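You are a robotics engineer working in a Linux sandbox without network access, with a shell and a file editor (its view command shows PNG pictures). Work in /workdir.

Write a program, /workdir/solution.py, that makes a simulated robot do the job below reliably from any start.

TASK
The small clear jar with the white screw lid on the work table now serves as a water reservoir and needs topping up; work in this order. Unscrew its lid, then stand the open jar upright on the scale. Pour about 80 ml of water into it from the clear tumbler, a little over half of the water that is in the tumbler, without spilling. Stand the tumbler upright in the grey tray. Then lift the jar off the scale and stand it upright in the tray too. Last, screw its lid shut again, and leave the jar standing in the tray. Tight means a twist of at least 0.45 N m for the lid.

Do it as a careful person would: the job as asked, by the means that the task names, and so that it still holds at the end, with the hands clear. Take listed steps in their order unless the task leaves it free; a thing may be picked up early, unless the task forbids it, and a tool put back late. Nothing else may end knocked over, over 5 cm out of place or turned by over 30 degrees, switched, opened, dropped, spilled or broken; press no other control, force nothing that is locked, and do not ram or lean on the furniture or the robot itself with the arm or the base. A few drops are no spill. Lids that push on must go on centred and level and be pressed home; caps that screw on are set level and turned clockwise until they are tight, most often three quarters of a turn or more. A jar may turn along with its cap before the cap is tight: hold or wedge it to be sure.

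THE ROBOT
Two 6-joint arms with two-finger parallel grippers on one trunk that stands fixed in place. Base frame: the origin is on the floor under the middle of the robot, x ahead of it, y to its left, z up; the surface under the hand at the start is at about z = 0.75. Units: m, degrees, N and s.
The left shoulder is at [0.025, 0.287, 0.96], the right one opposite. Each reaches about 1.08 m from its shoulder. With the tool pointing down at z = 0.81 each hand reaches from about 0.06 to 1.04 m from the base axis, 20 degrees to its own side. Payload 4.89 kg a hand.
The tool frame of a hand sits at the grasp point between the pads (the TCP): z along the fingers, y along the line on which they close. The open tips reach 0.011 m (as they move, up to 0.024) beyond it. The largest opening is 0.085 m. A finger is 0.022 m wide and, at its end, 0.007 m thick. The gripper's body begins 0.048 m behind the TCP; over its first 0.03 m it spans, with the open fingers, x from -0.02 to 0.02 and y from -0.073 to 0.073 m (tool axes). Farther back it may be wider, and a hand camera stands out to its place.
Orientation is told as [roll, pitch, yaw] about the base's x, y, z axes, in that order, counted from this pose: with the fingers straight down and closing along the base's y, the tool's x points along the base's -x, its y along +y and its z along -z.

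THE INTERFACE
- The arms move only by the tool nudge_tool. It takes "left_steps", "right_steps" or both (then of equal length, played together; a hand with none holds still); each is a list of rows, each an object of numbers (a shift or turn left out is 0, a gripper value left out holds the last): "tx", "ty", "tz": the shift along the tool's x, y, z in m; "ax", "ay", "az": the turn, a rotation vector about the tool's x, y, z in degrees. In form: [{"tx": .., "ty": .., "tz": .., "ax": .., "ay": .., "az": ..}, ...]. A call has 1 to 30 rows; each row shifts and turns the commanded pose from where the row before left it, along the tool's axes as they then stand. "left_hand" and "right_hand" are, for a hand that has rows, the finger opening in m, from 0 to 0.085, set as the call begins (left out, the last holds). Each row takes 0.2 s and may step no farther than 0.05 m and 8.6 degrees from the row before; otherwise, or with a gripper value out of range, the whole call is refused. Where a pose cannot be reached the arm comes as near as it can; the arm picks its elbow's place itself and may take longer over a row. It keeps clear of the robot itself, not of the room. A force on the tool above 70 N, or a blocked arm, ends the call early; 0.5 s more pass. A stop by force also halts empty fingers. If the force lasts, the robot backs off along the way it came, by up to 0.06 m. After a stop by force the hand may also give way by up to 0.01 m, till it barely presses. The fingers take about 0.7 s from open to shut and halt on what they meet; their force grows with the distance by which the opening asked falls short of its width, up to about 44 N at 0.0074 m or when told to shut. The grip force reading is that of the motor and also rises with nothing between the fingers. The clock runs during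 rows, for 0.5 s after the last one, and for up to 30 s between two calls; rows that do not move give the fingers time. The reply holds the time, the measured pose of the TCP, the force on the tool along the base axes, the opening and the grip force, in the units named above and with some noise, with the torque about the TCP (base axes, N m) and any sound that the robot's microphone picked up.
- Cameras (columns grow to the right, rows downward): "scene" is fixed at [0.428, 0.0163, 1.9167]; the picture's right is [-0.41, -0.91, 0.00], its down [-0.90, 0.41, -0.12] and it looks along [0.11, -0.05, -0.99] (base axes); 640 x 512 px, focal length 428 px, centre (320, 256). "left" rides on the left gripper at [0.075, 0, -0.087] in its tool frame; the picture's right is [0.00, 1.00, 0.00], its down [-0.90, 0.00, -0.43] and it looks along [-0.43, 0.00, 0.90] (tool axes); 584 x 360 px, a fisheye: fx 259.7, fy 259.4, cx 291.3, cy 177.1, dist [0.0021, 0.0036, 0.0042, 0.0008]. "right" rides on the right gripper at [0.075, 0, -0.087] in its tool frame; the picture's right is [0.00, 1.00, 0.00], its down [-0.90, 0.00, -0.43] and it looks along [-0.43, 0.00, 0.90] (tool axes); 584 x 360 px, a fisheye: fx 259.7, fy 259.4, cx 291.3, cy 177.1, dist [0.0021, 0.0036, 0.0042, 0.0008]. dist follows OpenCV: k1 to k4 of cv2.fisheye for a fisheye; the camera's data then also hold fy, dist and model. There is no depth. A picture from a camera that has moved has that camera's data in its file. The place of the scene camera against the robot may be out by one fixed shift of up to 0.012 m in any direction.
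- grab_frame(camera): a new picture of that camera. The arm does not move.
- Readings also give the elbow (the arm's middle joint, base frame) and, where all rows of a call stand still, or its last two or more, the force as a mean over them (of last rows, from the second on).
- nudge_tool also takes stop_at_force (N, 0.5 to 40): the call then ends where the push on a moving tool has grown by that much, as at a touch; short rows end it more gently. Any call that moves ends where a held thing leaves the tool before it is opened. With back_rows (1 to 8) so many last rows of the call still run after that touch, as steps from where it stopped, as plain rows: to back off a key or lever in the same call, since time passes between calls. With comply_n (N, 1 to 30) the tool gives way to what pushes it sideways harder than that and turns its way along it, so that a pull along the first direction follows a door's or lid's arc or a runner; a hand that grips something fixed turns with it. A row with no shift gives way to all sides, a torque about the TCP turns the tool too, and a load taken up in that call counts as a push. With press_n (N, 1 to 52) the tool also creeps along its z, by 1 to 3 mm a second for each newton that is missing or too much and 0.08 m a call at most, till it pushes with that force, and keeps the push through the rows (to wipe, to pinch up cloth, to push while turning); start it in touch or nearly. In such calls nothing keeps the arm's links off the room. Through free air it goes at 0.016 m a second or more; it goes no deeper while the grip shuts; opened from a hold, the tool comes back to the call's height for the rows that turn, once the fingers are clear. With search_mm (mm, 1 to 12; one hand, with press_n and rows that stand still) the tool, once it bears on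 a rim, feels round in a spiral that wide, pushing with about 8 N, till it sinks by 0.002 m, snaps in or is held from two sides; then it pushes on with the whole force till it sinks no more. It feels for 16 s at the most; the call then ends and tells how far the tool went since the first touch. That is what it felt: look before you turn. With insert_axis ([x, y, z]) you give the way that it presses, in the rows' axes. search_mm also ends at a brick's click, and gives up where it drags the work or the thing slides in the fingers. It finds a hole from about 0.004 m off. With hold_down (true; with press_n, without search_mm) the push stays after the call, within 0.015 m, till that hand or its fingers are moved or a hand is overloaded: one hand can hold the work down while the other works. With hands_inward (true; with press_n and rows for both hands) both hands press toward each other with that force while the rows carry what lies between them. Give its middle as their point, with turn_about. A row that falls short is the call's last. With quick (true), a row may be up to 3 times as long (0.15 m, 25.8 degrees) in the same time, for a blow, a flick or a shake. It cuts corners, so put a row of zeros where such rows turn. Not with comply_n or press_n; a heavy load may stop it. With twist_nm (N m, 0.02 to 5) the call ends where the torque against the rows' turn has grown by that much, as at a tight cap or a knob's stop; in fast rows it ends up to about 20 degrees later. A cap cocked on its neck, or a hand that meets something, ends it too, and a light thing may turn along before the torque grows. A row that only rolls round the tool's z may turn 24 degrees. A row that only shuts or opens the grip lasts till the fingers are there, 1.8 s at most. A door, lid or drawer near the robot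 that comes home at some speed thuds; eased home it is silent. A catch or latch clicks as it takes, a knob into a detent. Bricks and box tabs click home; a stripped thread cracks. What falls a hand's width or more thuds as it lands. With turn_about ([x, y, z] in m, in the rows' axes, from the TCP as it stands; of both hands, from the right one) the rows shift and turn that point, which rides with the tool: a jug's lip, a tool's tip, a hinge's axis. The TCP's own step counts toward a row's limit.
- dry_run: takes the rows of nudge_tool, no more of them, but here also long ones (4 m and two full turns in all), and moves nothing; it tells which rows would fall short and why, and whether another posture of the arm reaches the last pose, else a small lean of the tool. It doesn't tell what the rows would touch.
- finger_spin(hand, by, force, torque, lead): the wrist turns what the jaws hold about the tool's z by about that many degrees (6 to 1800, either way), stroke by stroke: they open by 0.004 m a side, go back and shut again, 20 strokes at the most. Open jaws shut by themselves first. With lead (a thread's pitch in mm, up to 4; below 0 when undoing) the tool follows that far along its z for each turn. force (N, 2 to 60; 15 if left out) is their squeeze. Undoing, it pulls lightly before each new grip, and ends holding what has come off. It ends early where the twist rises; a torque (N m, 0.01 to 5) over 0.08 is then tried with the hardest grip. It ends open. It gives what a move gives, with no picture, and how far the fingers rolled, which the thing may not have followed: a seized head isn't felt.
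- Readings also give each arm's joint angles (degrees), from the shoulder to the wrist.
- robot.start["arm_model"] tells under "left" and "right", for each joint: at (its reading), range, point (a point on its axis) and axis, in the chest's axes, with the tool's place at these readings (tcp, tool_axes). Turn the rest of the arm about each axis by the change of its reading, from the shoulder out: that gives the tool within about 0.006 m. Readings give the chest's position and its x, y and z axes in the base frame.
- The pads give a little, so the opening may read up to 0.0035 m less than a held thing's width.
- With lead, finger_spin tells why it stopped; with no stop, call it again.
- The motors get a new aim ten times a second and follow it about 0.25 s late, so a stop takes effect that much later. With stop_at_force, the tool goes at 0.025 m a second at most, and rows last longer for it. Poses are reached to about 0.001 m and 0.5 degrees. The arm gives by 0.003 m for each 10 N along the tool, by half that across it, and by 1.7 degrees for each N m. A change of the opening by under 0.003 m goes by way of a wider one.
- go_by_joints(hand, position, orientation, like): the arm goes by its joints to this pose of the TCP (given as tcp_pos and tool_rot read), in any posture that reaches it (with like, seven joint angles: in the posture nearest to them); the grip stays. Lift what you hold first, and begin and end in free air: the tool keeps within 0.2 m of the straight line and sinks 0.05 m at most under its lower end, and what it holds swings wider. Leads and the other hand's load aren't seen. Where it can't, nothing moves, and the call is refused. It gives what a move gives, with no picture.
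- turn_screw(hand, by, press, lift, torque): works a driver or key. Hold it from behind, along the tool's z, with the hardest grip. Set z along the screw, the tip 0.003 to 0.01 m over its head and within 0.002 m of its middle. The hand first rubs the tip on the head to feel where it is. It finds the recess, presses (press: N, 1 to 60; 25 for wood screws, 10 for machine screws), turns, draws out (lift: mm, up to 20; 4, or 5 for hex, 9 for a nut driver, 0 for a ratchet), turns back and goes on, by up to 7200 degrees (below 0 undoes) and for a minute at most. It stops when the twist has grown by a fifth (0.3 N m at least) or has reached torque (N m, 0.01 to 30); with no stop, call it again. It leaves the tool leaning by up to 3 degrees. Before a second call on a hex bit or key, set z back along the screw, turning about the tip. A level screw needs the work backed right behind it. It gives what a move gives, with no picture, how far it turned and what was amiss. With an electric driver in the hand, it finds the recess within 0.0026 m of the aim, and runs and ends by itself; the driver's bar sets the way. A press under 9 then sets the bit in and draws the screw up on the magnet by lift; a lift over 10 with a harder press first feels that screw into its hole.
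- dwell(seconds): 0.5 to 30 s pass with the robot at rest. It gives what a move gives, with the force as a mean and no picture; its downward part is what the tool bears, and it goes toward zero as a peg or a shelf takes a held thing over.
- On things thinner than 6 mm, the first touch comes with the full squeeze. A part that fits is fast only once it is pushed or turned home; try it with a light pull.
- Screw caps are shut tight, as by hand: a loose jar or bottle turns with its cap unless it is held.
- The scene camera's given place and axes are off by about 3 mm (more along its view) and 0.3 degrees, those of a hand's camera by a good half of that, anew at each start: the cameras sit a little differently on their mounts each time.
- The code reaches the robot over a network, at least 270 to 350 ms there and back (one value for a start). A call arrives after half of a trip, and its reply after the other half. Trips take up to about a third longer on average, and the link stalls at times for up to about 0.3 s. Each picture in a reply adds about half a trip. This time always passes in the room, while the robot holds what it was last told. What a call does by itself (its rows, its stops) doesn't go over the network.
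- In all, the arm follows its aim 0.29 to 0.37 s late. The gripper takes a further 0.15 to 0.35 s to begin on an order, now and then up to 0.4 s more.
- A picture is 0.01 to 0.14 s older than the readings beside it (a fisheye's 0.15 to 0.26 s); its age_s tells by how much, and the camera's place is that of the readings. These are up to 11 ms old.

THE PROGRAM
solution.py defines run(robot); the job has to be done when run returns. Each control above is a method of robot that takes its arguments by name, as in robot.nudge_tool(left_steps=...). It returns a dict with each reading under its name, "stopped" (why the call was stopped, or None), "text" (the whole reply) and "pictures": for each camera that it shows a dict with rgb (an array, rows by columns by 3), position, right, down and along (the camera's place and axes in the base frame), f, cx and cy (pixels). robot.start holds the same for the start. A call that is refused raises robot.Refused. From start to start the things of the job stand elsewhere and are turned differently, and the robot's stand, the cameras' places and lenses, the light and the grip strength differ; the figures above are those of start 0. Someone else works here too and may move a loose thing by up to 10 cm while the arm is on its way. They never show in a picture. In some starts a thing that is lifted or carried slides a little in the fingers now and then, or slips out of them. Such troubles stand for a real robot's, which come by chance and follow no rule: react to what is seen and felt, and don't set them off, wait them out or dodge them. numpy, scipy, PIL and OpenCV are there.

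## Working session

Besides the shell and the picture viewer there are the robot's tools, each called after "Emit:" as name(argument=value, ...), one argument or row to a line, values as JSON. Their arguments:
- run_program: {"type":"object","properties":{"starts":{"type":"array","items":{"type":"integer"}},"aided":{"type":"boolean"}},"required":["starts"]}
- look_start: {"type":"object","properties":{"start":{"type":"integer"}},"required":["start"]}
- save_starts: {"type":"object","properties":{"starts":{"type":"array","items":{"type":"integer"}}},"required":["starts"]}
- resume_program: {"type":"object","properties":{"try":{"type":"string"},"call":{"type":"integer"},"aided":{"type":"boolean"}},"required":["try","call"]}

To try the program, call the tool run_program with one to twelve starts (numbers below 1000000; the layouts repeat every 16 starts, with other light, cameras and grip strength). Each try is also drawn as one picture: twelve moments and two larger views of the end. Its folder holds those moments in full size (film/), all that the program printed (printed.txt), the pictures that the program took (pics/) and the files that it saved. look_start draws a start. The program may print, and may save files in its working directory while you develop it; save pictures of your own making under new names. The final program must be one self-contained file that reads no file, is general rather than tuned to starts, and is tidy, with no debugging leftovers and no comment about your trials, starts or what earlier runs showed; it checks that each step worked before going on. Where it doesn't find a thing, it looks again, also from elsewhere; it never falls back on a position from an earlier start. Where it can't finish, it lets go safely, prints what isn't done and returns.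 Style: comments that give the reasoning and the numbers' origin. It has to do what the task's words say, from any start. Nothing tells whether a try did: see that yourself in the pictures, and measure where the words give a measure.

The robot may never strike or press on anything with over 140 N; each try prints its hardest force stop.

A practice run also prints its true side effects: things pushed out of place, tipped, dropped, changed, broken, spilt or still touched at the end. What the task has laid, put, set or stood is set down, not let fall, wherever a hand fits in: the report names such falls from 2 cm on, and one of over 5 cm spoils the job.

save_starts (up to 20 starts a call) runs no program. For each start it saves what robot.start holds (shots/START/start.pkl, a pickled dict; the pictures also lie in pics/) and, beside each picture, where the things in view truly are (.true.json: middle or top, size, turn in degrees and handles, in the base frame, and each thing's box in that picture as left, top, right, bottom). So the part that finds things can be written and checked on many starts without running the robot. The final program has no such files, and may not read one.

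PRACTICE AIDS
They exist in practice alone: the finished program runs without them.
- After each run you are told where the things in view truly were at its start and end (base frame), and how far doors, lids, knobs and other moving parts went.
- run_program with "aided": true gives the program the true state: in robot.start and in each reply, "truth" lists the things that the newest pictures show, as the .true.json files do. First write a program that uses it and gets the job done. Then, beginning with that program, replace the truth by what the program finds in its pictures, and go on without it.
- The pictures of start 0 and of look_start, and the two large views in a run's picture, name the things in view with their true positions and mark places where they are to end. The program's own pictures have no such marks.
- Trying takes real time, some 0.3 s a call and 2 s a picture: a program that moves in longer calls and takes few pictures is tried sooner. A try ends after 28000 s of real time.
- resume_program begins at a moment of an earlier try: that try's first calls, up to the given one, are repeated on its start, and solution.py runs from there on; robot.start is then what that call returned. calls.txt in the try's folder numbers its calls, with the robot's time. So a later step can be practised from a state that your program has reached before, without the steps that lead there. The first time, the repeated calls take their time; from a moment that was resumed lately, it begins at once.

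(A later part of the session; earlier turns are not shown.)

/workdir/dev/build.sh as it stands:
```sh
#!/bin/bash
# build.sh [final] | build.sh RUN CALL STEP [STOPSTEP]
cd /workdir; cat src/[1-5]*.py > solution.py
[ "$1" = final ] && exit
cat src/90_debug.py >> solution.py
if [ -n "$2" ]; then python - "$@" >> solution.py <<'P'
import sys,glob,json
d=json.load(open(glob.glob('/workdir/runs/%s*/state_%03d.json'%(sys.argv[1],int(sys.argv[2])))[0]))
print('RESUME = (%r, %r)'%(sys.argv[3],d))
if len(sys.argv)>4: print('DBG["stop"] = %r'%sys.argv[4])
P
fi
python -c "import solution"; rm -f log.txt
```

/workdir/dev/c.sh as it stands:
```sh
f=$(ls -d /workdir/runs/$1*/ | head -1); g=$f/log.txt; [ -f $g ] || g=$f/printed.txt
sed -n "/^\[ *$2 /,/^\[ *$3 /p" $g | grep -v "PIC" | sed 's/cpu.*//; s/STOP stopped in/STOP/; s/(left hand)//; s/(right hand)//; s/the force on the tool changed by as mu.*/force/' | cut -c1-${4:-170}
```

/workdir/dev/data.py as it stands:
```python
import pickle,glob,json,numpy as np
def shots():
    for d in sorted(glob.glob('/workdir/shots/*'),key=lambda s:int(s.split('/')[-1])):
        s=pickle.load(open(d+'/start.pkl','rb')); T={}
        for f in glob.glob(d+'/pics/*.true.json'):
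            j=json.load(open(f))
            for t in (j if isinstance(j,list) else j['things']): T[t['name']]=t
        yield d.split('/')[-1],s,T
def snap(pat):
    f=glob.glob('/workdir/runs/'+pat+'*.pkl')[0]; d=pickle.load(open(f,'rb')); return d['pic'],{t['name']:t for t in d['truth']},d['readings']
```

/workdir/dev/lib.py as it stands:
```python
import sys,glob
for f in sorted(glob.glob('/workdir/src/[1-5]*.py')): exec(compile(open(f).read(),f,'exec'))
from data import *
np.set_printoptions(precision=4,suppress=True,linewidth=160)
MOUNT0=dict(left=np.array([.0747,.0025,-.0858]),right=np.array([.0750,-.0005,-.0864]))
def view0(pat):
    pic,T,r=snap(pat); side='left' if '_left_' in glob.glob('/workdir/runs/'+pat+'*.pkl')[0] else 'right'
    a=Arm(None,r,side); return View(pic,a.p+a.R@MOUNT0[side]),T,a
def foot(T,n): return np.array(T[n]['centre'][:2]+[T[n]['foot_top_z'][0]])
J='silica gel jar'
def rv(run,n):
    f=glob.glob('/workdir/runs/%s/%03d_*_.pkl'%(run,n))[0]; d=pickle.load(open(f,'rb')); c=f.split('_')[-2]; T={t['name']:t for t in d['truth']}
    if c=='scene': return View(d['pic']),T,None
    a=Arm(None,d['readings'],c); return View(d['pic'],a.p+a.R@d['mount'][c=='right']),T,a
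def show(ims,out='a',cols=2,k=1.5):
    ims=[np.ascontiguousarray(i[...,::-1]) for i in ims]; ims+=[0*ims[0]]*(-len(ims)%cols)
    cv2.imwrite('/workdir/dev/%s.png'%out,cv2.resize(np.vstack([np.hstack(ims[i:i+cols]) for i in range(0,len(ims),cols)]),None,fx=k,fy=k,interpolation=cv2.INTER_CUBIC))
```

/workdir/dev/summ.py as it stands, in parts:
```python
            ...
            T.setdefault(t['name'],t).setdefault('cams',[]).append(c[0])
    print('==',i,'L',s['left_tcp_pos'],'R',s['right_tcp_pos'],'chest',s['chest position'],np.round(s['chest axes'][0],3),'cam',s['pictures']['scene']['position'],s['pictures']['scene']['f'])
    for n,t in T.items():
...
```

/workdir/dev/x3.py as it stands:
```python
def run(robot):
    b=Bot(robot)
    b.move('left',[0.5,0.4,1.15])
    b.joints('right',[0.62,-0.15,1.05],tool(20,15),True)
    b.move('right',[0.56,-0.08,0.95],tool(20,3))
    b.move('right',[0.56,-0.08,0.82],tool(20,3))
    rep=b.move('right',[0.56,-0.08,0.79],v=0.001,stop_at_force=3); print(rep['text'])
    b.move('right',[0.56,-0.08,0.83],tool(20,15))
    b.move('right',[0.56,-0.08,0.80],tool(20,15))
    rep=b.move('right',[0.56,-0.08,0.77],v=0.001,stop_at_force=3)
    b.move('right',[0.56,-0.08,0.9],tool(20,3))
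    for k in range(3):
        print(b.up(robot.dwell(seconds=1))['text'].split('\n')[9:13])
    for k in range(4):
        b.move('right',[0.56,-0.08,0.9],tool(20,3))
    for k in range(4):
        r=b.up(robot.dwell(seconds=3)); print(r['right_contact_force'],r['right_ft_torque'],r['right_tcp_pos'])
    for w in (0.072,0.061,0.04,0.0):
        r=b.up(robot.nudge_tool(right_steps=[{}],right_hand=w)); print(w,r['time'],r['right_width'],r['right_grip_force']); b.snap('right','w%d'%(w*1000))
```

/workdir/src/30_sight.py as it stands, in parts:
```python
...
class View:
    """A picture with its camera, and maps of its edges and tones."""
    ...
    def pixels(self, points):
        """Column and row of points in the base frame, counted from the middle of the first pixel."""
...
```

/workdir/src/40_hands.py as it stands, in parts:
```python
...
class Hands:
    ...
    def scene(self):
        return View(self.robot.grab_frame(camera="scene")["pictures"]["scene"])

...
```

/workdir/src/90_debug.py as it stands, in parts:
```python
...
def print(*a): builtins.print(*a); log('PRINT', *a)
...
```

```bash
cd /workdir; for d in runs/02[15]*; do f=$d/log.txt; [ -f $f ] || f=$d/printed.txt; echo $d $(sed -n '/===== survey/,/===== open_jar/p' $f | grep -c PIC); done
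cd dev; cat > sv2.py <<'E'
from lib import *
S={n:(st,T) for n,st,T in shots() if n in sys.argv[1:]}
ims=[]
for n,(st,T) in S.items():
    row=[]
    for c in('scene','left','right'):
        v=View(st['pictures'][c]); im=v.picture['rgb'].copy()
        for nm in (J,'tumbler'):
            if nm in T:
                u,w=v.pixels(np.array(T[nm]['centre'])); cv2.circle(im,(int(u),int(w)),25,(255,0,0),1)
        if c=='scene': im=im[76:436,28:612]
        cv2.putText(im,n,(5,20),0,.6,(255,0,0),2); row.append(im)
    ims+=row; print(n,{k:T[k].get('centre') for k in (J,'tumbler') if k in T},st['left_tcp_pos'],st['right_tcp_pos'])
show(ims,'a',3,1)
E
python sv2.py 20000 20002 20005 20012 53051
```

```text
runs/021_start11 0
runs/021_start13 0
runs/021_start14 0
runs/021_start15 0
runs/021_start16 0
runs/021_start17 0
runs/021_start18 0
runs/021_start3 0
runs/021_start4 0
runs/021_start6 0
runs/021_start7 0
runs/021_start8 0
runs/025_start10804 0
runs/025_start11928 0
runs/025_start13051 0
runs/025_start1600 0
runs/025_start2721 0
runs/025_start3842 0
runs/025_start4965 0
runs/025_start5209 0
runs/025_start6330 0
runs/025_start7452 0
runs/025_start8573 0
runs/025_start9695 0
20000 {'silica gel jar': [0.506, -0.427, 0.809], 'tumbler': [0.385, 0.084, 0.796]} [0.5373, 0.1593, 1.1344] [0.5411, -0.4455, 1.0995]
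20002 {'silica gel jar': [0.366, -0.283, 0.809], 'tumbler': [0.468, 0.052, 0.796]} [0.5825, 0.1763, 1.1226] [0.608, -0.2879, 1.1553]
20005 {'silica gel jar': [0.397, -0.016, 0.809], 'tumbler': [0.533, 0.029, 0.796]} [0.6162, 0.2897, 1.1131] [0.5976, -0.1513, 1.1107]
20012 {'silica gel jar': [0.397, -0.326, 0.809], 'tumbler': [0.368, 0.049, 0.796]} [0.5377, 0.1585, 1.1201] [0.6032, -0.4305, 1.1062]
53051 {'silica gel jar': [0.414, -0.327, 0.809], 'tumbler': [0.59, 0.264, 0.796]} [0.6287, 0.2501, 1.1194] [0.5942, -0.3732, 1.1747]
```

View /workdir/dev/a.png

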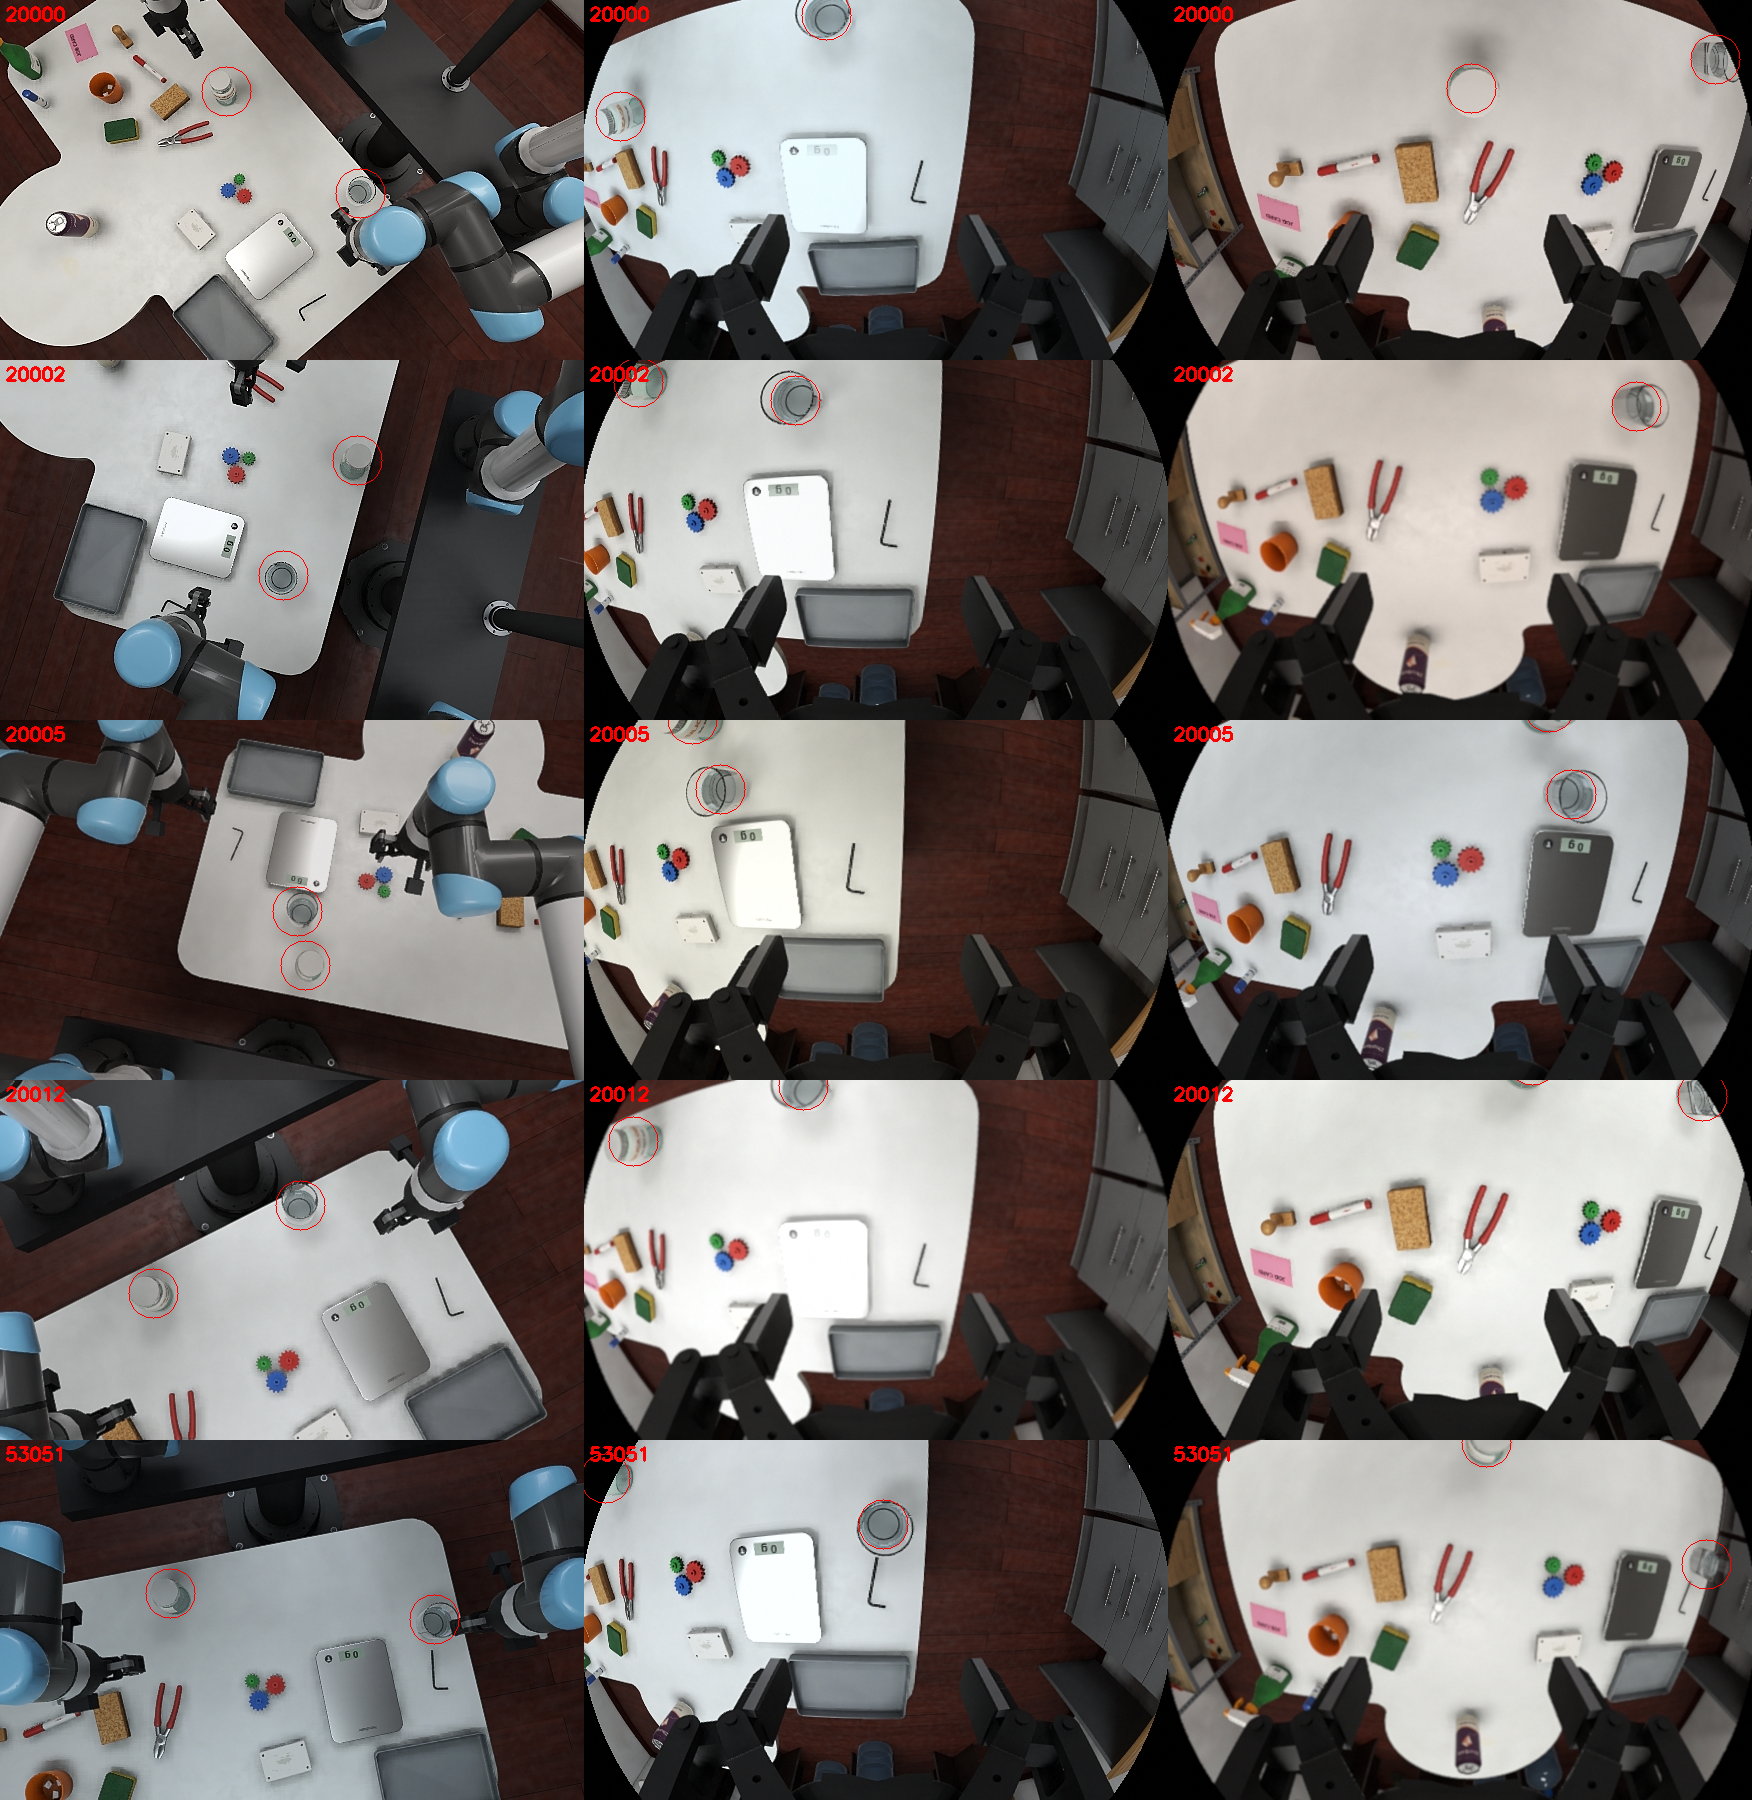

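```bash
cd /workdir; bash dev/build.sh; tail -3 solution.py
```

```text
Job.attempt = attempt
def run(robot):
    DBG['job'] = Job(Spy(robot)); DBG['job'].run(); log('end')
```

Emit:
run_program(
  starts=[20000,20002,20005,20012,53051,53052],
)

```text
start 20000: the program ran to its end; ended at 443 s after 163 calls; force stops 0; side effects: none; picture: runs/029_start20000/film.png
truly, at the start (base frame, m): silica gel jar middle [0.506, -0.427, 0.809], turned 172.0 degrees; kitchen scale pan top [0.728, 0.06, 0.768], turned -90.0 degrees; tumbler middle [0.385, 0.084, 0.796], turned 74.0 degrees; print tray top [0.937, 0.137, 0.753], turned -86.0 degrees; lid middle [0.506, -0.427, 0.864], turned 172.0 degrees; sanding block middle [0.66, -0.52, 0.765], turned 5.0 degrees; pliers middle [0.688, -0.407, 0.758], turned -20.0 degrees; kitchen scale tare button middle [0.624, 0.005, 0.769], slid to -0.0 (shut 0.0, open 0.002); marker pen middle [0.645, -0.66, 0.759], turned -78.0 degrees; kitchen scale middle [0.71, 0.06, 0.759], turned -90.0 degrees; hex key middle [0.7, 0.26, 0.752], turned -10.0 degrees; printed gear middle [0.64, -0.182, 0.759], turned -56.0 degrees
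truly, at the end (base frame, m): silica gel jar middle [0.911, 0.099, 0.813], turned -105.0 degrees; kitchen scale pan top [0.728, 0.06, 0.768], turned -90.0 degrees; tumbler middle [0.915, 0.205, 0.8], turned 71.0 degrees; print tray top [0.937, 0.137, 0.753], turned -86.0 degrees; sanding block middle [0.66, -0.52, 0.765], turned 5.0 degrees; pliers middle [0.688, -0.407, 0.758], turned -20.0 degrees; marker pen middle [0.645, -0.66, 0.759], turned -78.0 degrees; sponge middle [0.835, -0.535, 0.766]; scrap cup middle [0.79, -0.67, 0.783], turned -90.0 degrees; printed gear middle [0.64, -0.182, 0.759], turned -56.0 degrees; printed gear middle [0.688, -0.175, 0.759], turned -73.0 degrees; printed gear middle [0.66, -0.13, 0.759], turned -90.0 degrees; rubber stamp middle [0.65, -0.8, 0.789], turned -90.0 degrees
truly, parts that move: kitchen scale tare button slides from 0 (shut) to 2 (open) mm: -0 at the start, -0 to -0 on the way, -0 at the end
The tumbler slipped; taking it again.
Poured 79 ml of 80.
Done.

start 20002: the program ran to its end; ended at 410 s after 142 calls; force stops 0; side effects: none; picture: runs/029_start20002/film.png
truly, at the start (base frame, m): silica gel jar middle [0.366, -0.283, 0.809], turned -3.0 degrees; kitchen scale pan top [0.728, 0.01, 0.768], turned -90.0 degrees; tumbler middle [0.468, 0.052, 0.796], turned 129.0 degrees; print tray top [0.935, 0.13, 0.753], turned -90.0 degrees; lid middle [0.366, -0.283, 0.864], turned -3.0 degrees; hex key middle [0.7, 0.21, 0.752], turned -10.0 degrees; printed gear middle [0.64, -0.232, 0.759], turned -56.0 degrees; printed gear middle [0.688, -0.225, 0.759], turned -73.0 degrees; printed gear middle [0.66, -0.18, 0.759], turned -90.0 degrees; kitchen scale middle [0.71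, 0.01, 0.759], turned -90.0 degrees; kitchen scale tare button middle [0.624, -0.045, 0.769], slid to -0.0 (shut 0.0, open 0.002); pliers middle [0.688, -0.458, 0.758], turned -20.0 degrees
truly, at the end (base frame, m): silica gel jar middle [0.905, 0.096, 0.813], turned 84.0 degrees; kitchen scale pan top [0.728, 0.01, 0.768], turned -90.0 degrees; tumbler middle [0.911, 0.203, 0.8], turned 132.0 degrees; print tray top [0.935, 0.13, 0.753], turned -90.0 degrees; pliers middle [0.688, -0.458, 0.758], turned -20.0 degrees; sanding block middle [0.66, -0.57, 0.765], turned 5.0 degrees; printed gear middle [0.64, -0.232, 0.759], turned -56.0 degrees; printed gear middle [0.688, -0.225, 0.759], turned -73.0 degrees; sponge middle [0.835, -0.585, 0.766]; marker pen middle [0.645, -0.71, 0.759], turned -78.0 degrees; printed gear middle [0.66, -0.18, 0.759], turned -90.0 degrees; scrap cup middle [0.79, -0.72, 0.783], turned -90.0 degrees; printed block middle [0.835, -0.19, 0.761], turned -86.0 degrees
truly, parts that move: kitchen scale tare button slides from 0 (shut) to 2 (open) mm: -0 at the start, -0 to -0 on the way, -0 at the end
Poured 79 ml of 80.
Done.

start 20005: the program ran to its end; ended at 400 s after 139 calls; force stops 0; side effects: none; picture: runs/029_start20005/film.png
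truly, at the start (base frame, m): silica gel jar middle [0.397, -0.016, 0.809], turned 168.0 degrees; kitchen scale pan top [0.728, 0.06, 0.768], turned -90.0 degrees; tumbler middle [0.533, 0.029, 0.796], turned 180.0 degrees; print tray top [0.935, 0.18, 0.753], turned -90.0 degrees; lid middle [0.397, -0.016, 0.864], turned 168.0 degrees; printed gear middle [0.64, -0.182, 0.759], turned -56.0 degrees; printed gear middle [0.66, -0.13, 0.759], turned -90.0 degrees; printed gear middle [0.688, -0.175, 0.759], turned -73.0 degrees; hex key middle [0.7, 0.26, 0.752], turned -10.0 degrees; kitchen scale tare button middle [0.624, 0.005, 0.769], slid to -0.0 (shut 0.0, open 0.002); printed block middle [0.835, -0.14, 0.761], turned -86.0 degrees; kitchen scale middle [0.71, 0.06, 0.759], turned -90.0 degrees; pliers middle [0.688, -0.408, 0.758], turned -20.0 degrees
truly, at the end (base frame, m): silica gel jar middle [0.908, 0.144, 0.813], turned -130.0 degrees; kitchen scale pan top [0.728, 0.06, 0.768], turned -90.0 degrees; tumbler middle [0.913, 0.242, 0.8], turned -166.0 degrees; print tray top [0.935, 0.18, 0.753], turned -90.0 degrees; sanding block middle [0.66, -0.52, 0.765], turned 5.0 degrees; pliers middle [0.688, -0.408, 0.758], turned -20.0 degrees; marker pen middle [0.645, -0.66, 0.759], turned -78.0 degrees; sponge middle [0.835, -0.535, 0.766]; scrap cup middle [0.79, -0.67, 0.783], turned -90.0 degrees; printed gear middle [0.64, -0.182, 0.759], turned -56.0 degrees; printed gear middle [0.688, -0.175, 0.759], turned -73.0 degrees; support scrap middle [0.807, -0.67, 0.76], turned -10.0 degrees; printed gear middle [0.66, -0.13, 0.759], turned -90.0 degrees; rubber stamp middle [0.65, -0.8, 0.789], turned -90.0 degrees
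truly, parts that move: kitchen scale tare button slides from 0 (shut) to 2 (open) mm: -0 at the start, -0 to -0 on the way, -0 at the end
Poured 79 ml of 80.
Done.

start 20012: the program ran to its end; ended at 429 s after 147 calls; force stops 0; side effects: none; picture: runs/029_start20012/film.png
truly, at the start (base frame, m): silica gel jar middle [0.397, -0.326, 0.809], turned 172.0 degrees; kitchen scale pan top [0.728, 0.06, 0.768], turned -90.0 degrees; tumbler middle [0.368, 0.049, 0.796], turned -131.0 degrees; print tray top [0.935, 0.18, 0.753], turned -90.0 degrees; lid middle [0.397, -0.326, 0.864], turned 172.0 degrees; pliers middle [0.688, -0.407, 0.758], turned -20.0 degrees; sanding block middle [0.66, -0.52, 0.765], turned 5.0 degrees; kitchen scale tare button middle [0.624, 0.005, 0.769], slid to -0.0 (shut 0.0, open 0.002); kitchen scale middle [0.71, 0.06, 0.759], turned -90.0 degrees; hex key middle [0.7, 0.26, 0.752], turned -10.0 degrees; marker pen middle [0.645, -0.66, 0.759], turned -78.0 degrees; sponge middle [0.835, -0.535, 0.766]; printed gear middle [0.64, -0.182, 0.759], turned -56.0 degrees; printed gear middle [0.688, -0.175, 0.759], turned -73.0 degrees; scrap cup middle [0.79, -0.67, 0.783], turned -90.0 degrees
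truly, at the end (base frame, m): silica gel jar middle [0.911, 0.144, 0.813], turned -90.0 degrees; kitchen scale pan top [0.728, 0.06, 0.768], turned -90.0 degrees; tumbler middle [0.912, 0.254, 0.8], turned -111.0 degrees; print tray top [0.935, 0.18, 0.753], turned -90.0 degrees; sanding block middle [0.66, -0.52, 0.765], turned 5.0 degrees; pliers middle [0.688, -0.407, 0.758], turned -20.0 degrees; marker pen middle [0.645, -0.66, 0.759], turned -78.0 degrees; sponge middle [0.835, -0.535, 0.766]; scrap cup middle [0.79, -0.67, 0.783], turned -90.0 degrees; printed gear middle [0.64, -0.182, 0.759], turned -56.0 degrees; printed gear middle [0.688, -0.175, 0.759], turned -73.0 degrees; printed gear middle [0.66, -0.13, 0.759], turned -90.0 degrees; rubber stamp middle [0.65, -0.8, 0.789], turned -90.0 degrees
truly, parts that move: kitchen scale tare button slides from 0 (shut) to 2 (open) mm: -0 at the start, -0 to -0 on the way, -0 at the end
Poured 79 ml of 80.
Done.

start 53051: the program ran to its end; ended at 431 s after 154 calls; force stops 0; side effects: none; picture: runs/029_start53051/film.png
truly, at the start (base frame, m): silica gel jar middle [0.414, -0.327, 0.809], turned -18.0 degrees; kitchen scale pan top [0.728, 0.06, 0.768], turned -90.0 degrees; tumbler middle [0.59, 0.264, 0.796], turned -173.0 degrees; print tray top [0.94, 0.192, 0.753], turned -91.0 degrees; lid middle [0.414, -0.327, 0.864], turned -18.0 degrees; hex key middle [0.7, 0.26, 0.752], turned -10.0 degrees; kitchen scale middle [0.71, 0.06, 0.759], turned -90.0 degrees; pliers middle [0.688, -0.408, 0.758], turned -20.0 degrees; kitchen scale tare button middle [0.624, 0.005, 0.769], slid to -0.0 (shut 0.0, open 0.002); sanding block middle [0.66, -0.52, 0.765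], turned 5.0 degrees
truly, at the end (base frame, m): silica gel jar middle [0.91, 0.161, 0.813], turned 89.0 degrees; kitchen scale pan top [0.728, 0.06, 0.768], turned -90.0 degrees; tumbler middle [0.917, 0.266, 0.8], turned -130.0 degrees; print tray top [0.94, 0.192, 0.753], turned -91.0 degrees; sanding block middle [0.66, -0.52, 0.765], turned 5.0 degrees; pliers middle [0.688, -0.408, 0.758], turned -20.0 degrees; marker pen middle [0.645, -0.66, 0.759], turned -78.0 degrees; sponge middle [0.835, -0.535, 0.766]; scrap cup middle [0.79, -0.67, 0.783], turned -90.0 degrees; printed gear middle [0.64, -0.182, 0.759], turned -56.0 degrees; support scrap middle [0.782, -0.684, 0.76], turned -50.0 degrees; support scrap middle [0.807, -0.67, 0.76], turned -10.0 degrees; printed gear middle [0.688, -0.175, 0.759], turned -73.0 degrees; printed gear middle [0.66, -0.13, 0.759], turned -90.0 degrees; rubber stamp middle [0.65, -0.8, 0.789], turned -90.0 degrees
truly, parts that move: kitchen scale tare button slides from 0 (shut) to 2 (open) mm: -0 at the start, -0 to -0 on the way, -0 at the end
Poured 81 ml of 80.
Done.

start 53052: the program ran to its end; ended at 445 s after 146 calls; force stops 0; side effects: none; picture: runs/029_start53052/film.png
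truly, at the start (base frame, m): silica gel jar middle [0.397, -0.326, 0.809], turned 172.0 degrees; kitchen scale pan top [0.728, 0.06, 0.768], turned -90.0 degrees; tumbler middle [0.368, 0.049, 0.796], turned -131.0 degrees; print tray top [0.935, 0.18, 0.753], turned -90.0 degrees; lid middle [0.397, -0.326, 0.864], turned 172.0 degrees; sanding block middle [0.66, -0.52, 0.765], turned 5.0 degrees; pliers middle [0.688, -0.408, 0.758], turned -20.0 degrees; sponge middle [0.835, -0.535, 0.766]; marker pen middle [0.645, -0.66, 0.759], turned -78.0 degrees; kitchen scale tare button middle [0.624, 0.005, 0.769], slid to -0.0 (shut 0.0, open 0.002); hex key middle [0.7, 0.26, 0.752], turned -10.0 degrees; scrap cup middle [0.79, -0.67, 0.783], turned -90.0 degrees; kitchen scale middle [0.71, 0.06, 0.759], turned -90.0 degrees; printed gear middle [0.64, -0.182, 0.759], turned -56.0 degrees
truly, at the end (base frame, m): silica gel jar middle [0.905, 0.147, 0.813], turned -90.0 degrees; kitchen scale pan top [0.728, 0.06, 0.768], turned -90.0 degrees; tumbler middle [0.911, 0.253, 0.8], turned -110.0 degrees; print tray top [0.935, 0.18, 0.753], turned -90.0 degrees; sanding block middle [0.66, -0.52, 0.765], turned 5.0 degrees; pliers middle [0.688, -0.408, 0.758], turned -20.0 degrees; marker pen middle [0.645, -0.66, 0.759], turned -78.0 degrees; sponge middle [0.835, -0.535, 0.766]; scrap cup middle [0.79, -0.67, 0.783], turned -90.0 degrees; printed gear middle [0.64, -0.182, 0.759], turned -56.0 degrees; support scrap middle [0.782, -0.684, 0.76], turned -50.0 degrees; printed gear middle [0.688, -0.175, 0.759], turned -73.0 degrees; support scrap middle [0.807, -0.67, 0.76], turned -10.0 degrees; printed gear middle [0.66, -0.13, 0.759], turned -90.0 degrees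; rubber stamp middle [0.65, -0.8, 0.789], turned -90.0 degrees
truly, parts that move: kitchen scale tare button slides from 0 (shut) to 2 (open) mm: -0 at the start, -0 to -0 on the way, -0 at the end
Poured 79 ml of 80.
Done.
```

```bash
cd /workdir; for d in runs/029*; do echo $d; sed -n '/===== survey/,/===== open_jar/p' $d/log.txt | cut -c1-170; done; grep -n "slipped" runs/029_start20000/log.txt
```

```text
runs/029_start20000
[  0   0.0] ===== survey
[  0   0.0] hunt ('tray', [0.934, 0.1359, 3.075], []) cpu 3.8
[  0   0.0] hunt ('scale', [0.7088, 0.062, 0.075], []) cpu 3.1
[  0   0.0] hunt ('jar', [0.5054, -0.4264], '') cpu 2.3
[  1  20.7]   L 9  p [0.4992, 0.3991, 1.1201] w 0.0852 F [0.3, -1.2, -0.4] Tz -0.02  
[  2  22.5]   R 4  p [0.4986, -0.4005, 1.1193] w 0.0852 F [-0.4, -0.2, -0.4] Tz -0.04  
[  3  22.5] PIC scene
[  4  22.5] PIC left
[  5  22.5] PIC right
[  5  22.5] hunt ('tumbler', [0.3848, 0.0851], '') cpu 10.5
[  5  22.5] ===== open_jar
runs/029_start20002
[  0   0.0] ===== survey
[  0   0.0] hunt ('tray', [0.9306, 0.1313, -0.225], []) cpu 2.8
[  0   0.0] hunt ('scale', [0.7103, 0.013, 0.3], []) cpu 2.4
[  1  16.3]   L 9  p [0.4999, 0.4003, 1.1196] w 0.0854 F [0.0, -0.5, 0.2] Tz 0.03  
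[  2  18.8]   R 7  p [0.4998, -0.3998, 1.1191] w 0.0852 F [-1.1, 0.2, 0.2] Tz -0.02  
[  3  18.8] PIC scene
[  4  18.8] PIC left
[  5  18.8] PIC right
[  5  18.8] hunt ('jar', [0.3653, -0.2817], '') cpu 10.1
[  5  18.8] hunt ('tumbler', [0.4698, 0.0543], '') cpu 1.8
[  5  18.8] ===== open_jar
runs/029_start20005
[  0   0.0] ===== survey
[  0   0.0] hunt ('tray', [0.934, 0.1691, 0.45], []) cpu 4.3
[  0   0.0] hunt ('scale', [0.7103, 0.0588, 0.225], []) cpu 3.5
[  1  20.6]   L 7  p [0.5001, 0.4006, 1.1207] w 0.0853 F [0.8, -0.4, 0.4] Tz 0.0  
[  2  23.7]   R 10  p [0.5002, -0.4017, 1.122] w 0.0853 F [-0.3, -0.2, 0.0] Tz 0.01  
[  3  23.7] PIC scene
[  4  23.7] PIC left
[  5  23.7] PIC right
[  5  23.7] hunt ('jar', [0.3995, -0.0259], '') cpu 12.2
[  5  23.7] hunt ('tumbler', [0.5328, 0.027], '') cpu 2.0
[  5  23.7] ===== open_jar
runs/029_start20012
[  0   0.0] ===== survey
[  0   0.0] hunt ('tray', [0.9321, 0.1819, 0.525], []) cpu 3.9
[  0   0.0] hunt ('scale', [0.7073, 0.0626, -0.3], []) cpu 2.6
[  0   0.0] hunt ('jar', [0.3996, -0.3226], '') cpu 2.7
[  1  22.4]   L 9  p [0.4998, 0.3994, 1.1199] w 0.0852 F [-0.3, 0.1, 0.0] Tz 0.0  
[  2  24.4]   R 5  p [0.5007, -0.4, 1.1194] w 0.0851 F [0.4, 0.3, -0.2] Tz -0.03  
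[  3  24.4] PIC scene
[  4  24.4] PIC left
[  5  24.4] PIC right
[  5  24.4] hunt ('tumbler', [0.3709, 0.0514], '') cpu 11.8
[  5  24.4] ===== open_jar
runs/029_start53051
[  0   0.0] ===== survey
[  0   0.0] hunt ('tray', [0.9369, 0.1941, -0.3], []) cpu 3.7
[  0   0.0] hunt ('scale', [0.7096, 0.0605, 0.3], []) cpu 3.3
[  1  19.1]   L 8  p [0.5014, 0.3993, 1.12] w 0.0853 F [-0.1, 0.6, 0.1] Tz -0.02  
[  2  21.2]   R 5  p [0.4981, -0.4007, 1.1209] w 0.085 F [-0.9, 0.2, -0.5] Tz 0.0  
[  3  21.2] PIC scene
[  4  21.2] PIC left
[  5  21.2] PIC right
[  5  21.2] hunt ('jar', [0.4138, -0.328], '') cpu 11.1
[  5  21.2] hunt ('tumbler', [0.5889, 0.2639], '') cpu 2.3
[  5  21.2] ===== open_jar
runs/029_start53052
[  0   0.0] ===== survey
[  0   0.0] hunt ('tray', [0.933, 0.1815, 0.15], []) cpu 2.8
[  0   0.0] hunt ('scale', [0.709, 0.0606, 0.15], []) cpu 2.6
[  0   0.0] hunt ('jar', [0.3985, -0.3204], '') cpu 2.3
[  1  19.2]   L 8  p [0.4994, 0.3994, 1.1199] w 0.0852 F [-0.5, -0.4, -0.7] Tz -0.05  
[  2  21.6]   R 6  p [0.4993, -0.3988, 1.1196] w 0.0853 F [0.6, 0.3, 0.0] Tz -0.03  
[  3  21.6] PIC scene
[  4  21.6] PIC left
[  5  21.6] PIC right
[  5  21.6] hunt ('tumbler', [0.3691, 0.051], '') cpu 10.4
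[  5  21.6] ===== open_jar
94:[ 69 200.3] PRINT The tumbler slipped; taking it again.
```

View /workdir/runs/029_start20000/film.png

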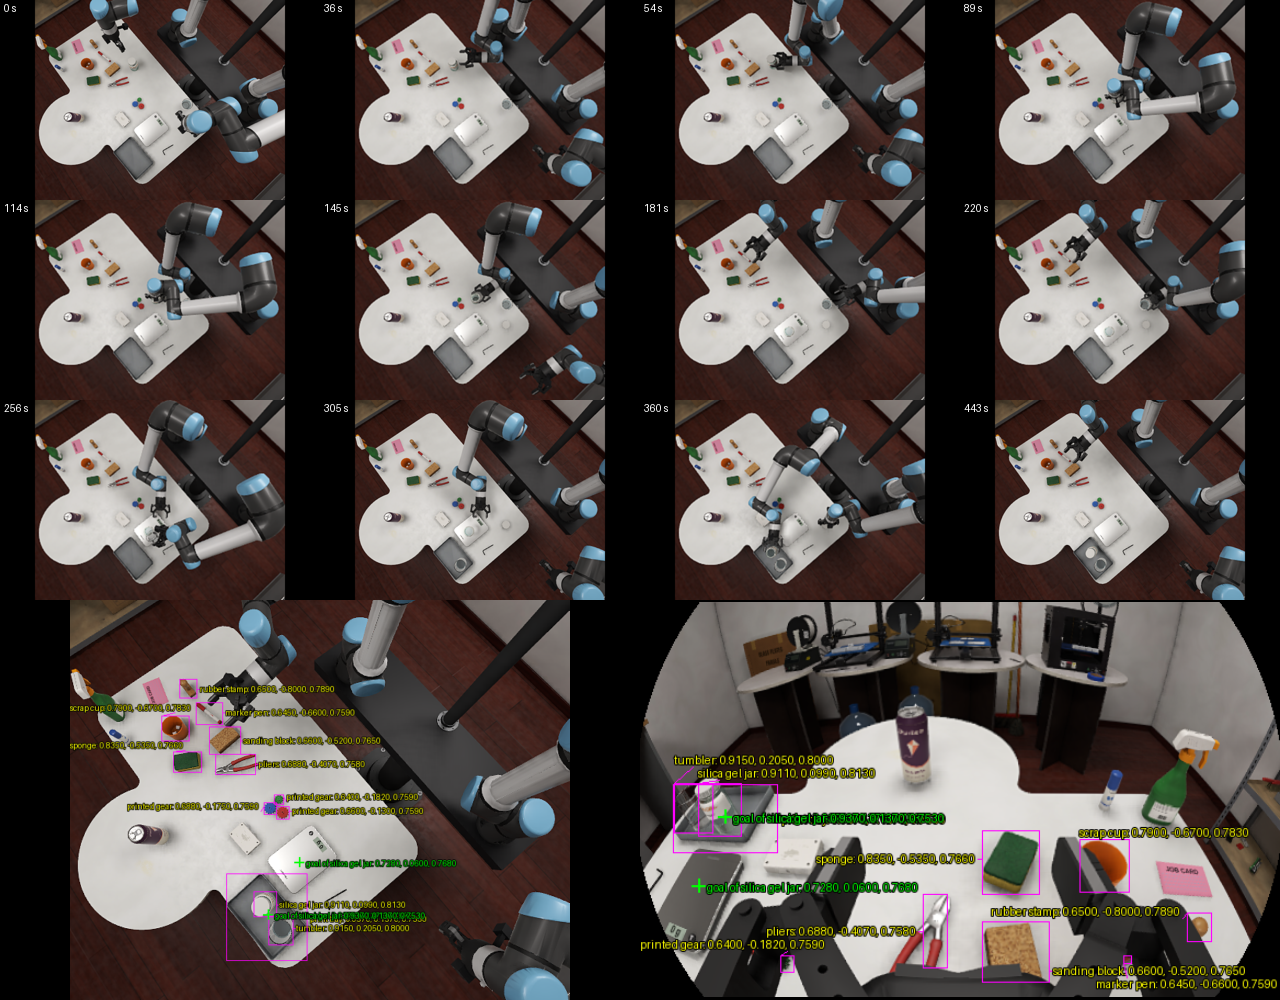

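```bash
cd /workdir; bash dev/c.sh 029_start20000 55 112 210; cat runs/029_start20000/printed.txt
```

```text
[ 55 170.4] sight ('jar', True, [0.7277, 0.0626, 0.768], [(0.46, [0.7277, 0.0626]), (0.46, [0.7277, 0.0627])]) 
[ 55 170.4] ===== pour
[ 56 176.0]   R 17  p [0.6207, -0.4515, 1.0509] w 0.085 F [0.3, 0.2, -0.2] Tz 0.01  
[ 56 176.0] choose_grip ('tumbler', 16, -195) 
[ 57 181.2]   L 19  p [0.3145, 0.1057, 0.901] w 0.0852 F [0.2, 0.4, 0.4] Tz 0.02  
[ 58 181.2] sight ('tumbler', True, [0.3857, 0.0842, 0.75], [(0.46, [0.3856, 0.0842]), (0.46, [0.3857, 0.0842])]) 
[ 59 184.4]   L 5  p [0.3146, 0.102, 0.8189] w 0.0852 F [0.4, -0.6, -0.7] Tz -0.03  
[ 60 184.4] sight ('tumbler', True, [0.3858, 0.0835, 0.75], [(0.41, [0.3858, 0.0835]), (0.41, [0.3858, 0.0836])]) 
[ 61 188.4]   L 9  p [0.3847, 0.084, 0.8007] w 0.0852 F [0.4, 0.5, 0.0] Tz -0.02  
[ 62 188.4] sight ('tumbler', True, [0.3851, 0.0839, 0.75], [(0.36, [0.3845, 0.084]), (0.36, [0.3851, 0.0839])]) 
[ 63 190.8]   L 2  p [0.3818, 0.0844, 0.8025] w 0.0852 F [-0.2, -0.1, -0.3] Tz 0.03  
[ 64 193.0]   L 1 {'left_hand': 0.0} p [0.3818, 0.0848, 0.8027] w 0.0766 F [-1.0, 0.2, 1.2] Tz -0.07  
[ 65 193.0] check_scene ([[0.934, 0.1359, 3.075], [0.7088, 0.062, 0.075]], [(0.28, [0.7282, 0.056]), (0.28, [0.7283, 0.0561]), (0.32, [0.481, 0.1914]), (0.32, [0.4808, 0.1913])]) 
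[ 66 196.7]   L 5  p [0.382, 0.0836, 0.8404] w 0.0766 F [-0.3, 0.9, -3.7] Tz 0.04  
[ 67 198.6] dwell {'left_contact_force': [-0.3, 0.1, -4.1], 'left_mean force': [0.14, -0.07, -4.28], 'right_contact_force': [0.2, -0.3, 0.1], 'right_mean force': [-0.17, -0.06, 0.13]}
[ 68 200.3]   L 24 {'stop_at_force': 2} p [0.3925, 0.0788, 0.8405] w 0.0822 F [-0.1, -0.1, -0.1] Tz -0.02 STOP row 3 : force
[ 69 200.3] search_held (0.27, 'foot', [0.4132, 0.073, 0.7445], 'shift', [0.0174, -0.0048, -0.0433], 'lean', [-8.6, 2.4]) 
[ 69 200.3] PRINT The tumbler slipped; taking it again.
[ 70 203.1]   L 1 {'left_hand': 0.085} p [0.3924, 0.0785, 0.8404] w 0.0851 F [0.9, -0.3, 0.6] Tz -0.01  
[ 71 205.3]   L 7  p [0.3263, 0.0981, 0.8561] w 0.0851 F [0.7, -0.8, -0.5] Tz 0.01  
[ 72 206.9]   R 3  p [0.62, -0.4504, 1.0499] w 0.085 F [0.0, 0.4, -0.1] Tz 0.01  
[ 72 206.9] choose_grip ('tumbler', 16, -189) 
[ 73 208.9]   L 4  p [0.3403, 0.0854, 0.9025] w 0.0851 F [-0.9, 0.0, 0.1] Tz -0.03  
[ 74 208.9] sight ('tumbler', True, [0.3973, 0.0773, 0.75], [(0.48, [0.3973, 0.0773]), (0.48, [0.3973, 0.0773])]) 
[ 75 212.2]   L 5  p [0.3253, 0.0876, 0.816] w 0.0851 F [0.1, 0.1, 0.5] Tz 0.03  
[ 76 212.2] sight ('tumbler', True, [0.398, 0.0765, 0.75], [(0.4, [0.398, 0.0765]), (0.4, [0.398, 0.0765])]) 
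[ 77 216.0]   L 8  p [0.3941, 0.0764, 0.8021] w 0.0851 F [-0.1, 0.1, 0.7] Tz 0.0  
[ 78 216.0] sight ('tumbler', True, [0.3966, 0.0765, 0.75], [(0.34, [0.3966, 0.0765]), (0.34, [0.3966, 0.0765])]) 
[ 79 219.6]   L 1 {'left_hand': 0.0} p [0.3939, 0.0764, 0.8023] w 0.0756 F [-1.0, 0.6, 0.8] Tz 0.0  
[ 80 219.6] check_scene ([[0.934, 0.1359, 3.075], [0.7088, 0.062, 0.075]], [(0.28, [0.7282, 0.056]), (0.28, [0.7283, 0.0561]), (0.33, [0.481, 0.1914]), (0.33, [0.4809, 0.1913])]) 
[ 81 223.3]   L 5  p [0.3945, 0.0764, 0.8402] w 0.0756 F [0.9, -0.9, -4.2] Tz -0.01  
[ 82 225.1] dwell {'left_contact_force': [0.2, -0.5, -3.5], 'left_mean force': [0.13, -0.01, -3.87], 'right_contact_force': [0.0, -0.1, 0.0], 'right_mean force': [-0.1, -0.12, -0.05]}
[ 83 241.2]   L 23 {'stop_at_force': 2} p [0.7142, 0.2043, 0.8376] w 0.0756 F [-0.3, 0.5, -3.5] Tz -0.03  
[ 84 243.1] dwell {'left_contact_force': [-0.1, -1.0, -5.2], 'left_mean force': [0.01, -0.03, -4.01], 'right_contact_force': [0.6, 0.7, -1.0], 'right_mean force': [-0.11, 0.11, 0.0]}
[ 85 248.2]   R 20  p [0.5987, 0.0305, 0.8135] w 0.0848 F [0.0, 0.3, -0.2] Tz 0.06  
[ 86 248.2] weigh 184 
[ 87 248.2] sight ('jar', True, [0.7278, 0.063, 0.768], [(0.44, [0.7278, 0.063]), (0.44, [0.7278, 0.0629])]) 
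[ 88 248.2] search_held (0.37, 'foot', [0.7177, 0.2018, 0.7861], 'shift', [0.0012, -0.0008, 0.0006], 'lean', [-0.5, 0.5]) 
[ 89 256.2]   L 18  p [0.7193, 0.1238, 0.916] w 0.0756 F [0.1, -0.2, -4.5] Tz -0.02  
[ 90 259.8]   L 13  p [0.7203, 0.1241, 0.9161] w 0.0745 F [0.5, -0.5, -3.7] Tz 0.01  
[ 91 259.8] weigh 254 
[ 92 263.3]   L 9  p [0.7208, 0.1241, 0.916] w 0.0745 F [-0.2, 0.2, -2.9] Tz 0.02  
[ 93 263.3] weigh 263 
[ 93 263.3] PRINT Poured 79 ml of 80.
[ 94 269.4]   L 21  p [0.7123, 0.2031, 0.8387] w 0.0745 F [0.7, 0.5, -3.0] Tz -0.01  
[ 94 269.4] ===== tumbler_to_tray
[ 95 269.4] check_scene ([[0.934, 0.1359, 3.075], [0.7088, 0.062, 0.075]], [(0.3, [0.7285, 0.0561]), (0.3, [0.7284, 0.0561]), (0.35, [0.4805, 0.1913]), (0.35, [0.4806, 0.191])]) 
[ 96 273.0]   L 3  p [0.7134, 0.2035, 0.8406] w 0.0745 F [0.3, 0.6, -3.3] Tz 0.0  
[ 97 274.8] dwell {'left_contact_force': [0.4, -0.2, -3.5], 'left_mean force': [-0.02, 0.15, -3.3], 'right_contact_force': [0.4, 0.6, -0.8], 'right_mean force': [0.26, -0.05, 0.18]}
[ 98 283.5]   L 14 {'stop_at_force': 2} p [0.9077, 0.2065, 0.8379] w 0.0745 F [0.2, -0.4, -4.1] Tz -0.01  
[ 99 285.3] dwell {'left_contact_force': [-0.2, -0.7, -2.9], 'left_mean force': [0.0, 0.04, -3.55], 'right_contact_force': [-1.4, 0.5, 0.0], 'right_mean force': [-0.12, 0.02, 0.0]}
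[100 285.3] sight_tray [0.934, 0.1359, 3.075] 
[101 288.9]   L 9 {'stop_at_force': 5} p [0.9079, 0.2068, 0.8118] w 0.0745 F [-0.3, 0.0, -4.1] Tz -0.01  
[102 291.4]   L 22 {'stop_at_force': 3.0} p [0.9076, 0.2066, 0.8061] w 0.0745 F [0.0, -0.6, -2.1] Tz -0.01 STOP row 9 : force
[103 292.9]   L 1 {'left_hand': 0.085} p [0.9085, 0.206, 0.8064] w 0.0854 F [1.0, -0.5, 0.5] Tz 0.05  
[104 295.3]   L 7  p [0.8364, 0.2132, 0.8212] w 0.0854 F [-0.6, 0.0, 0.0] Tz 0.02  
[105 295.3] sight ('tumbler', True, [0.916, 0.2044, 0.754], [(0.25, [0.9161, 0.2044]), (0.25, [0.916, 0.2044])]) 
[105 295.3] sight_tray [0.9382, 0.1349, 3.4688] 
[105 295.3] ===== jar_to_tray
[106 300.4]   L 13  p [0.62, 0.4517, 1.0471] w 0.0854 F [0.1, 0.0, 1.3] Tz 0.05  
[107 304.4]   L 0  p [0.5203, 0.4698, 1.1203] w 0.0854 F [0.1, -0.3, -0.3] Tz 0.03  
[108 304.4] check_scene ([[0.9382, 0.1349, 3.4688], [0.7088, 0.062, 0.075]], [(0.31, [0.9189, 0.197]), (0.31, [0.9185, 0.1972]), (0.36, [0.481, 0.1914]), (0.36, [0.4808, 0.1913])]) 
[108 304.4] choose_grip ('jar', 1, -153) 
[109 310.4]   R 10  p [0.6602, 0.029, 0.9461] w 0.0851 F [-0.7, 0.4, 0.4] Tz 0.02  
[110 310.4] sight ('jar', True, [0.7272, 0.0624, 0.768], [(0.45, [0.7272, 0.0624]), (0.45, [0.7272, 0.0624])]) 
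[111 313.6]   R 5  p [0.6587, 0.0282, 0.8604] w 0.0851 F [0.2, 0.3, -0.7] Tz 0.03  
The tumbler slipped; taking it again.
Poured 79 ml of 80.
Done.
```

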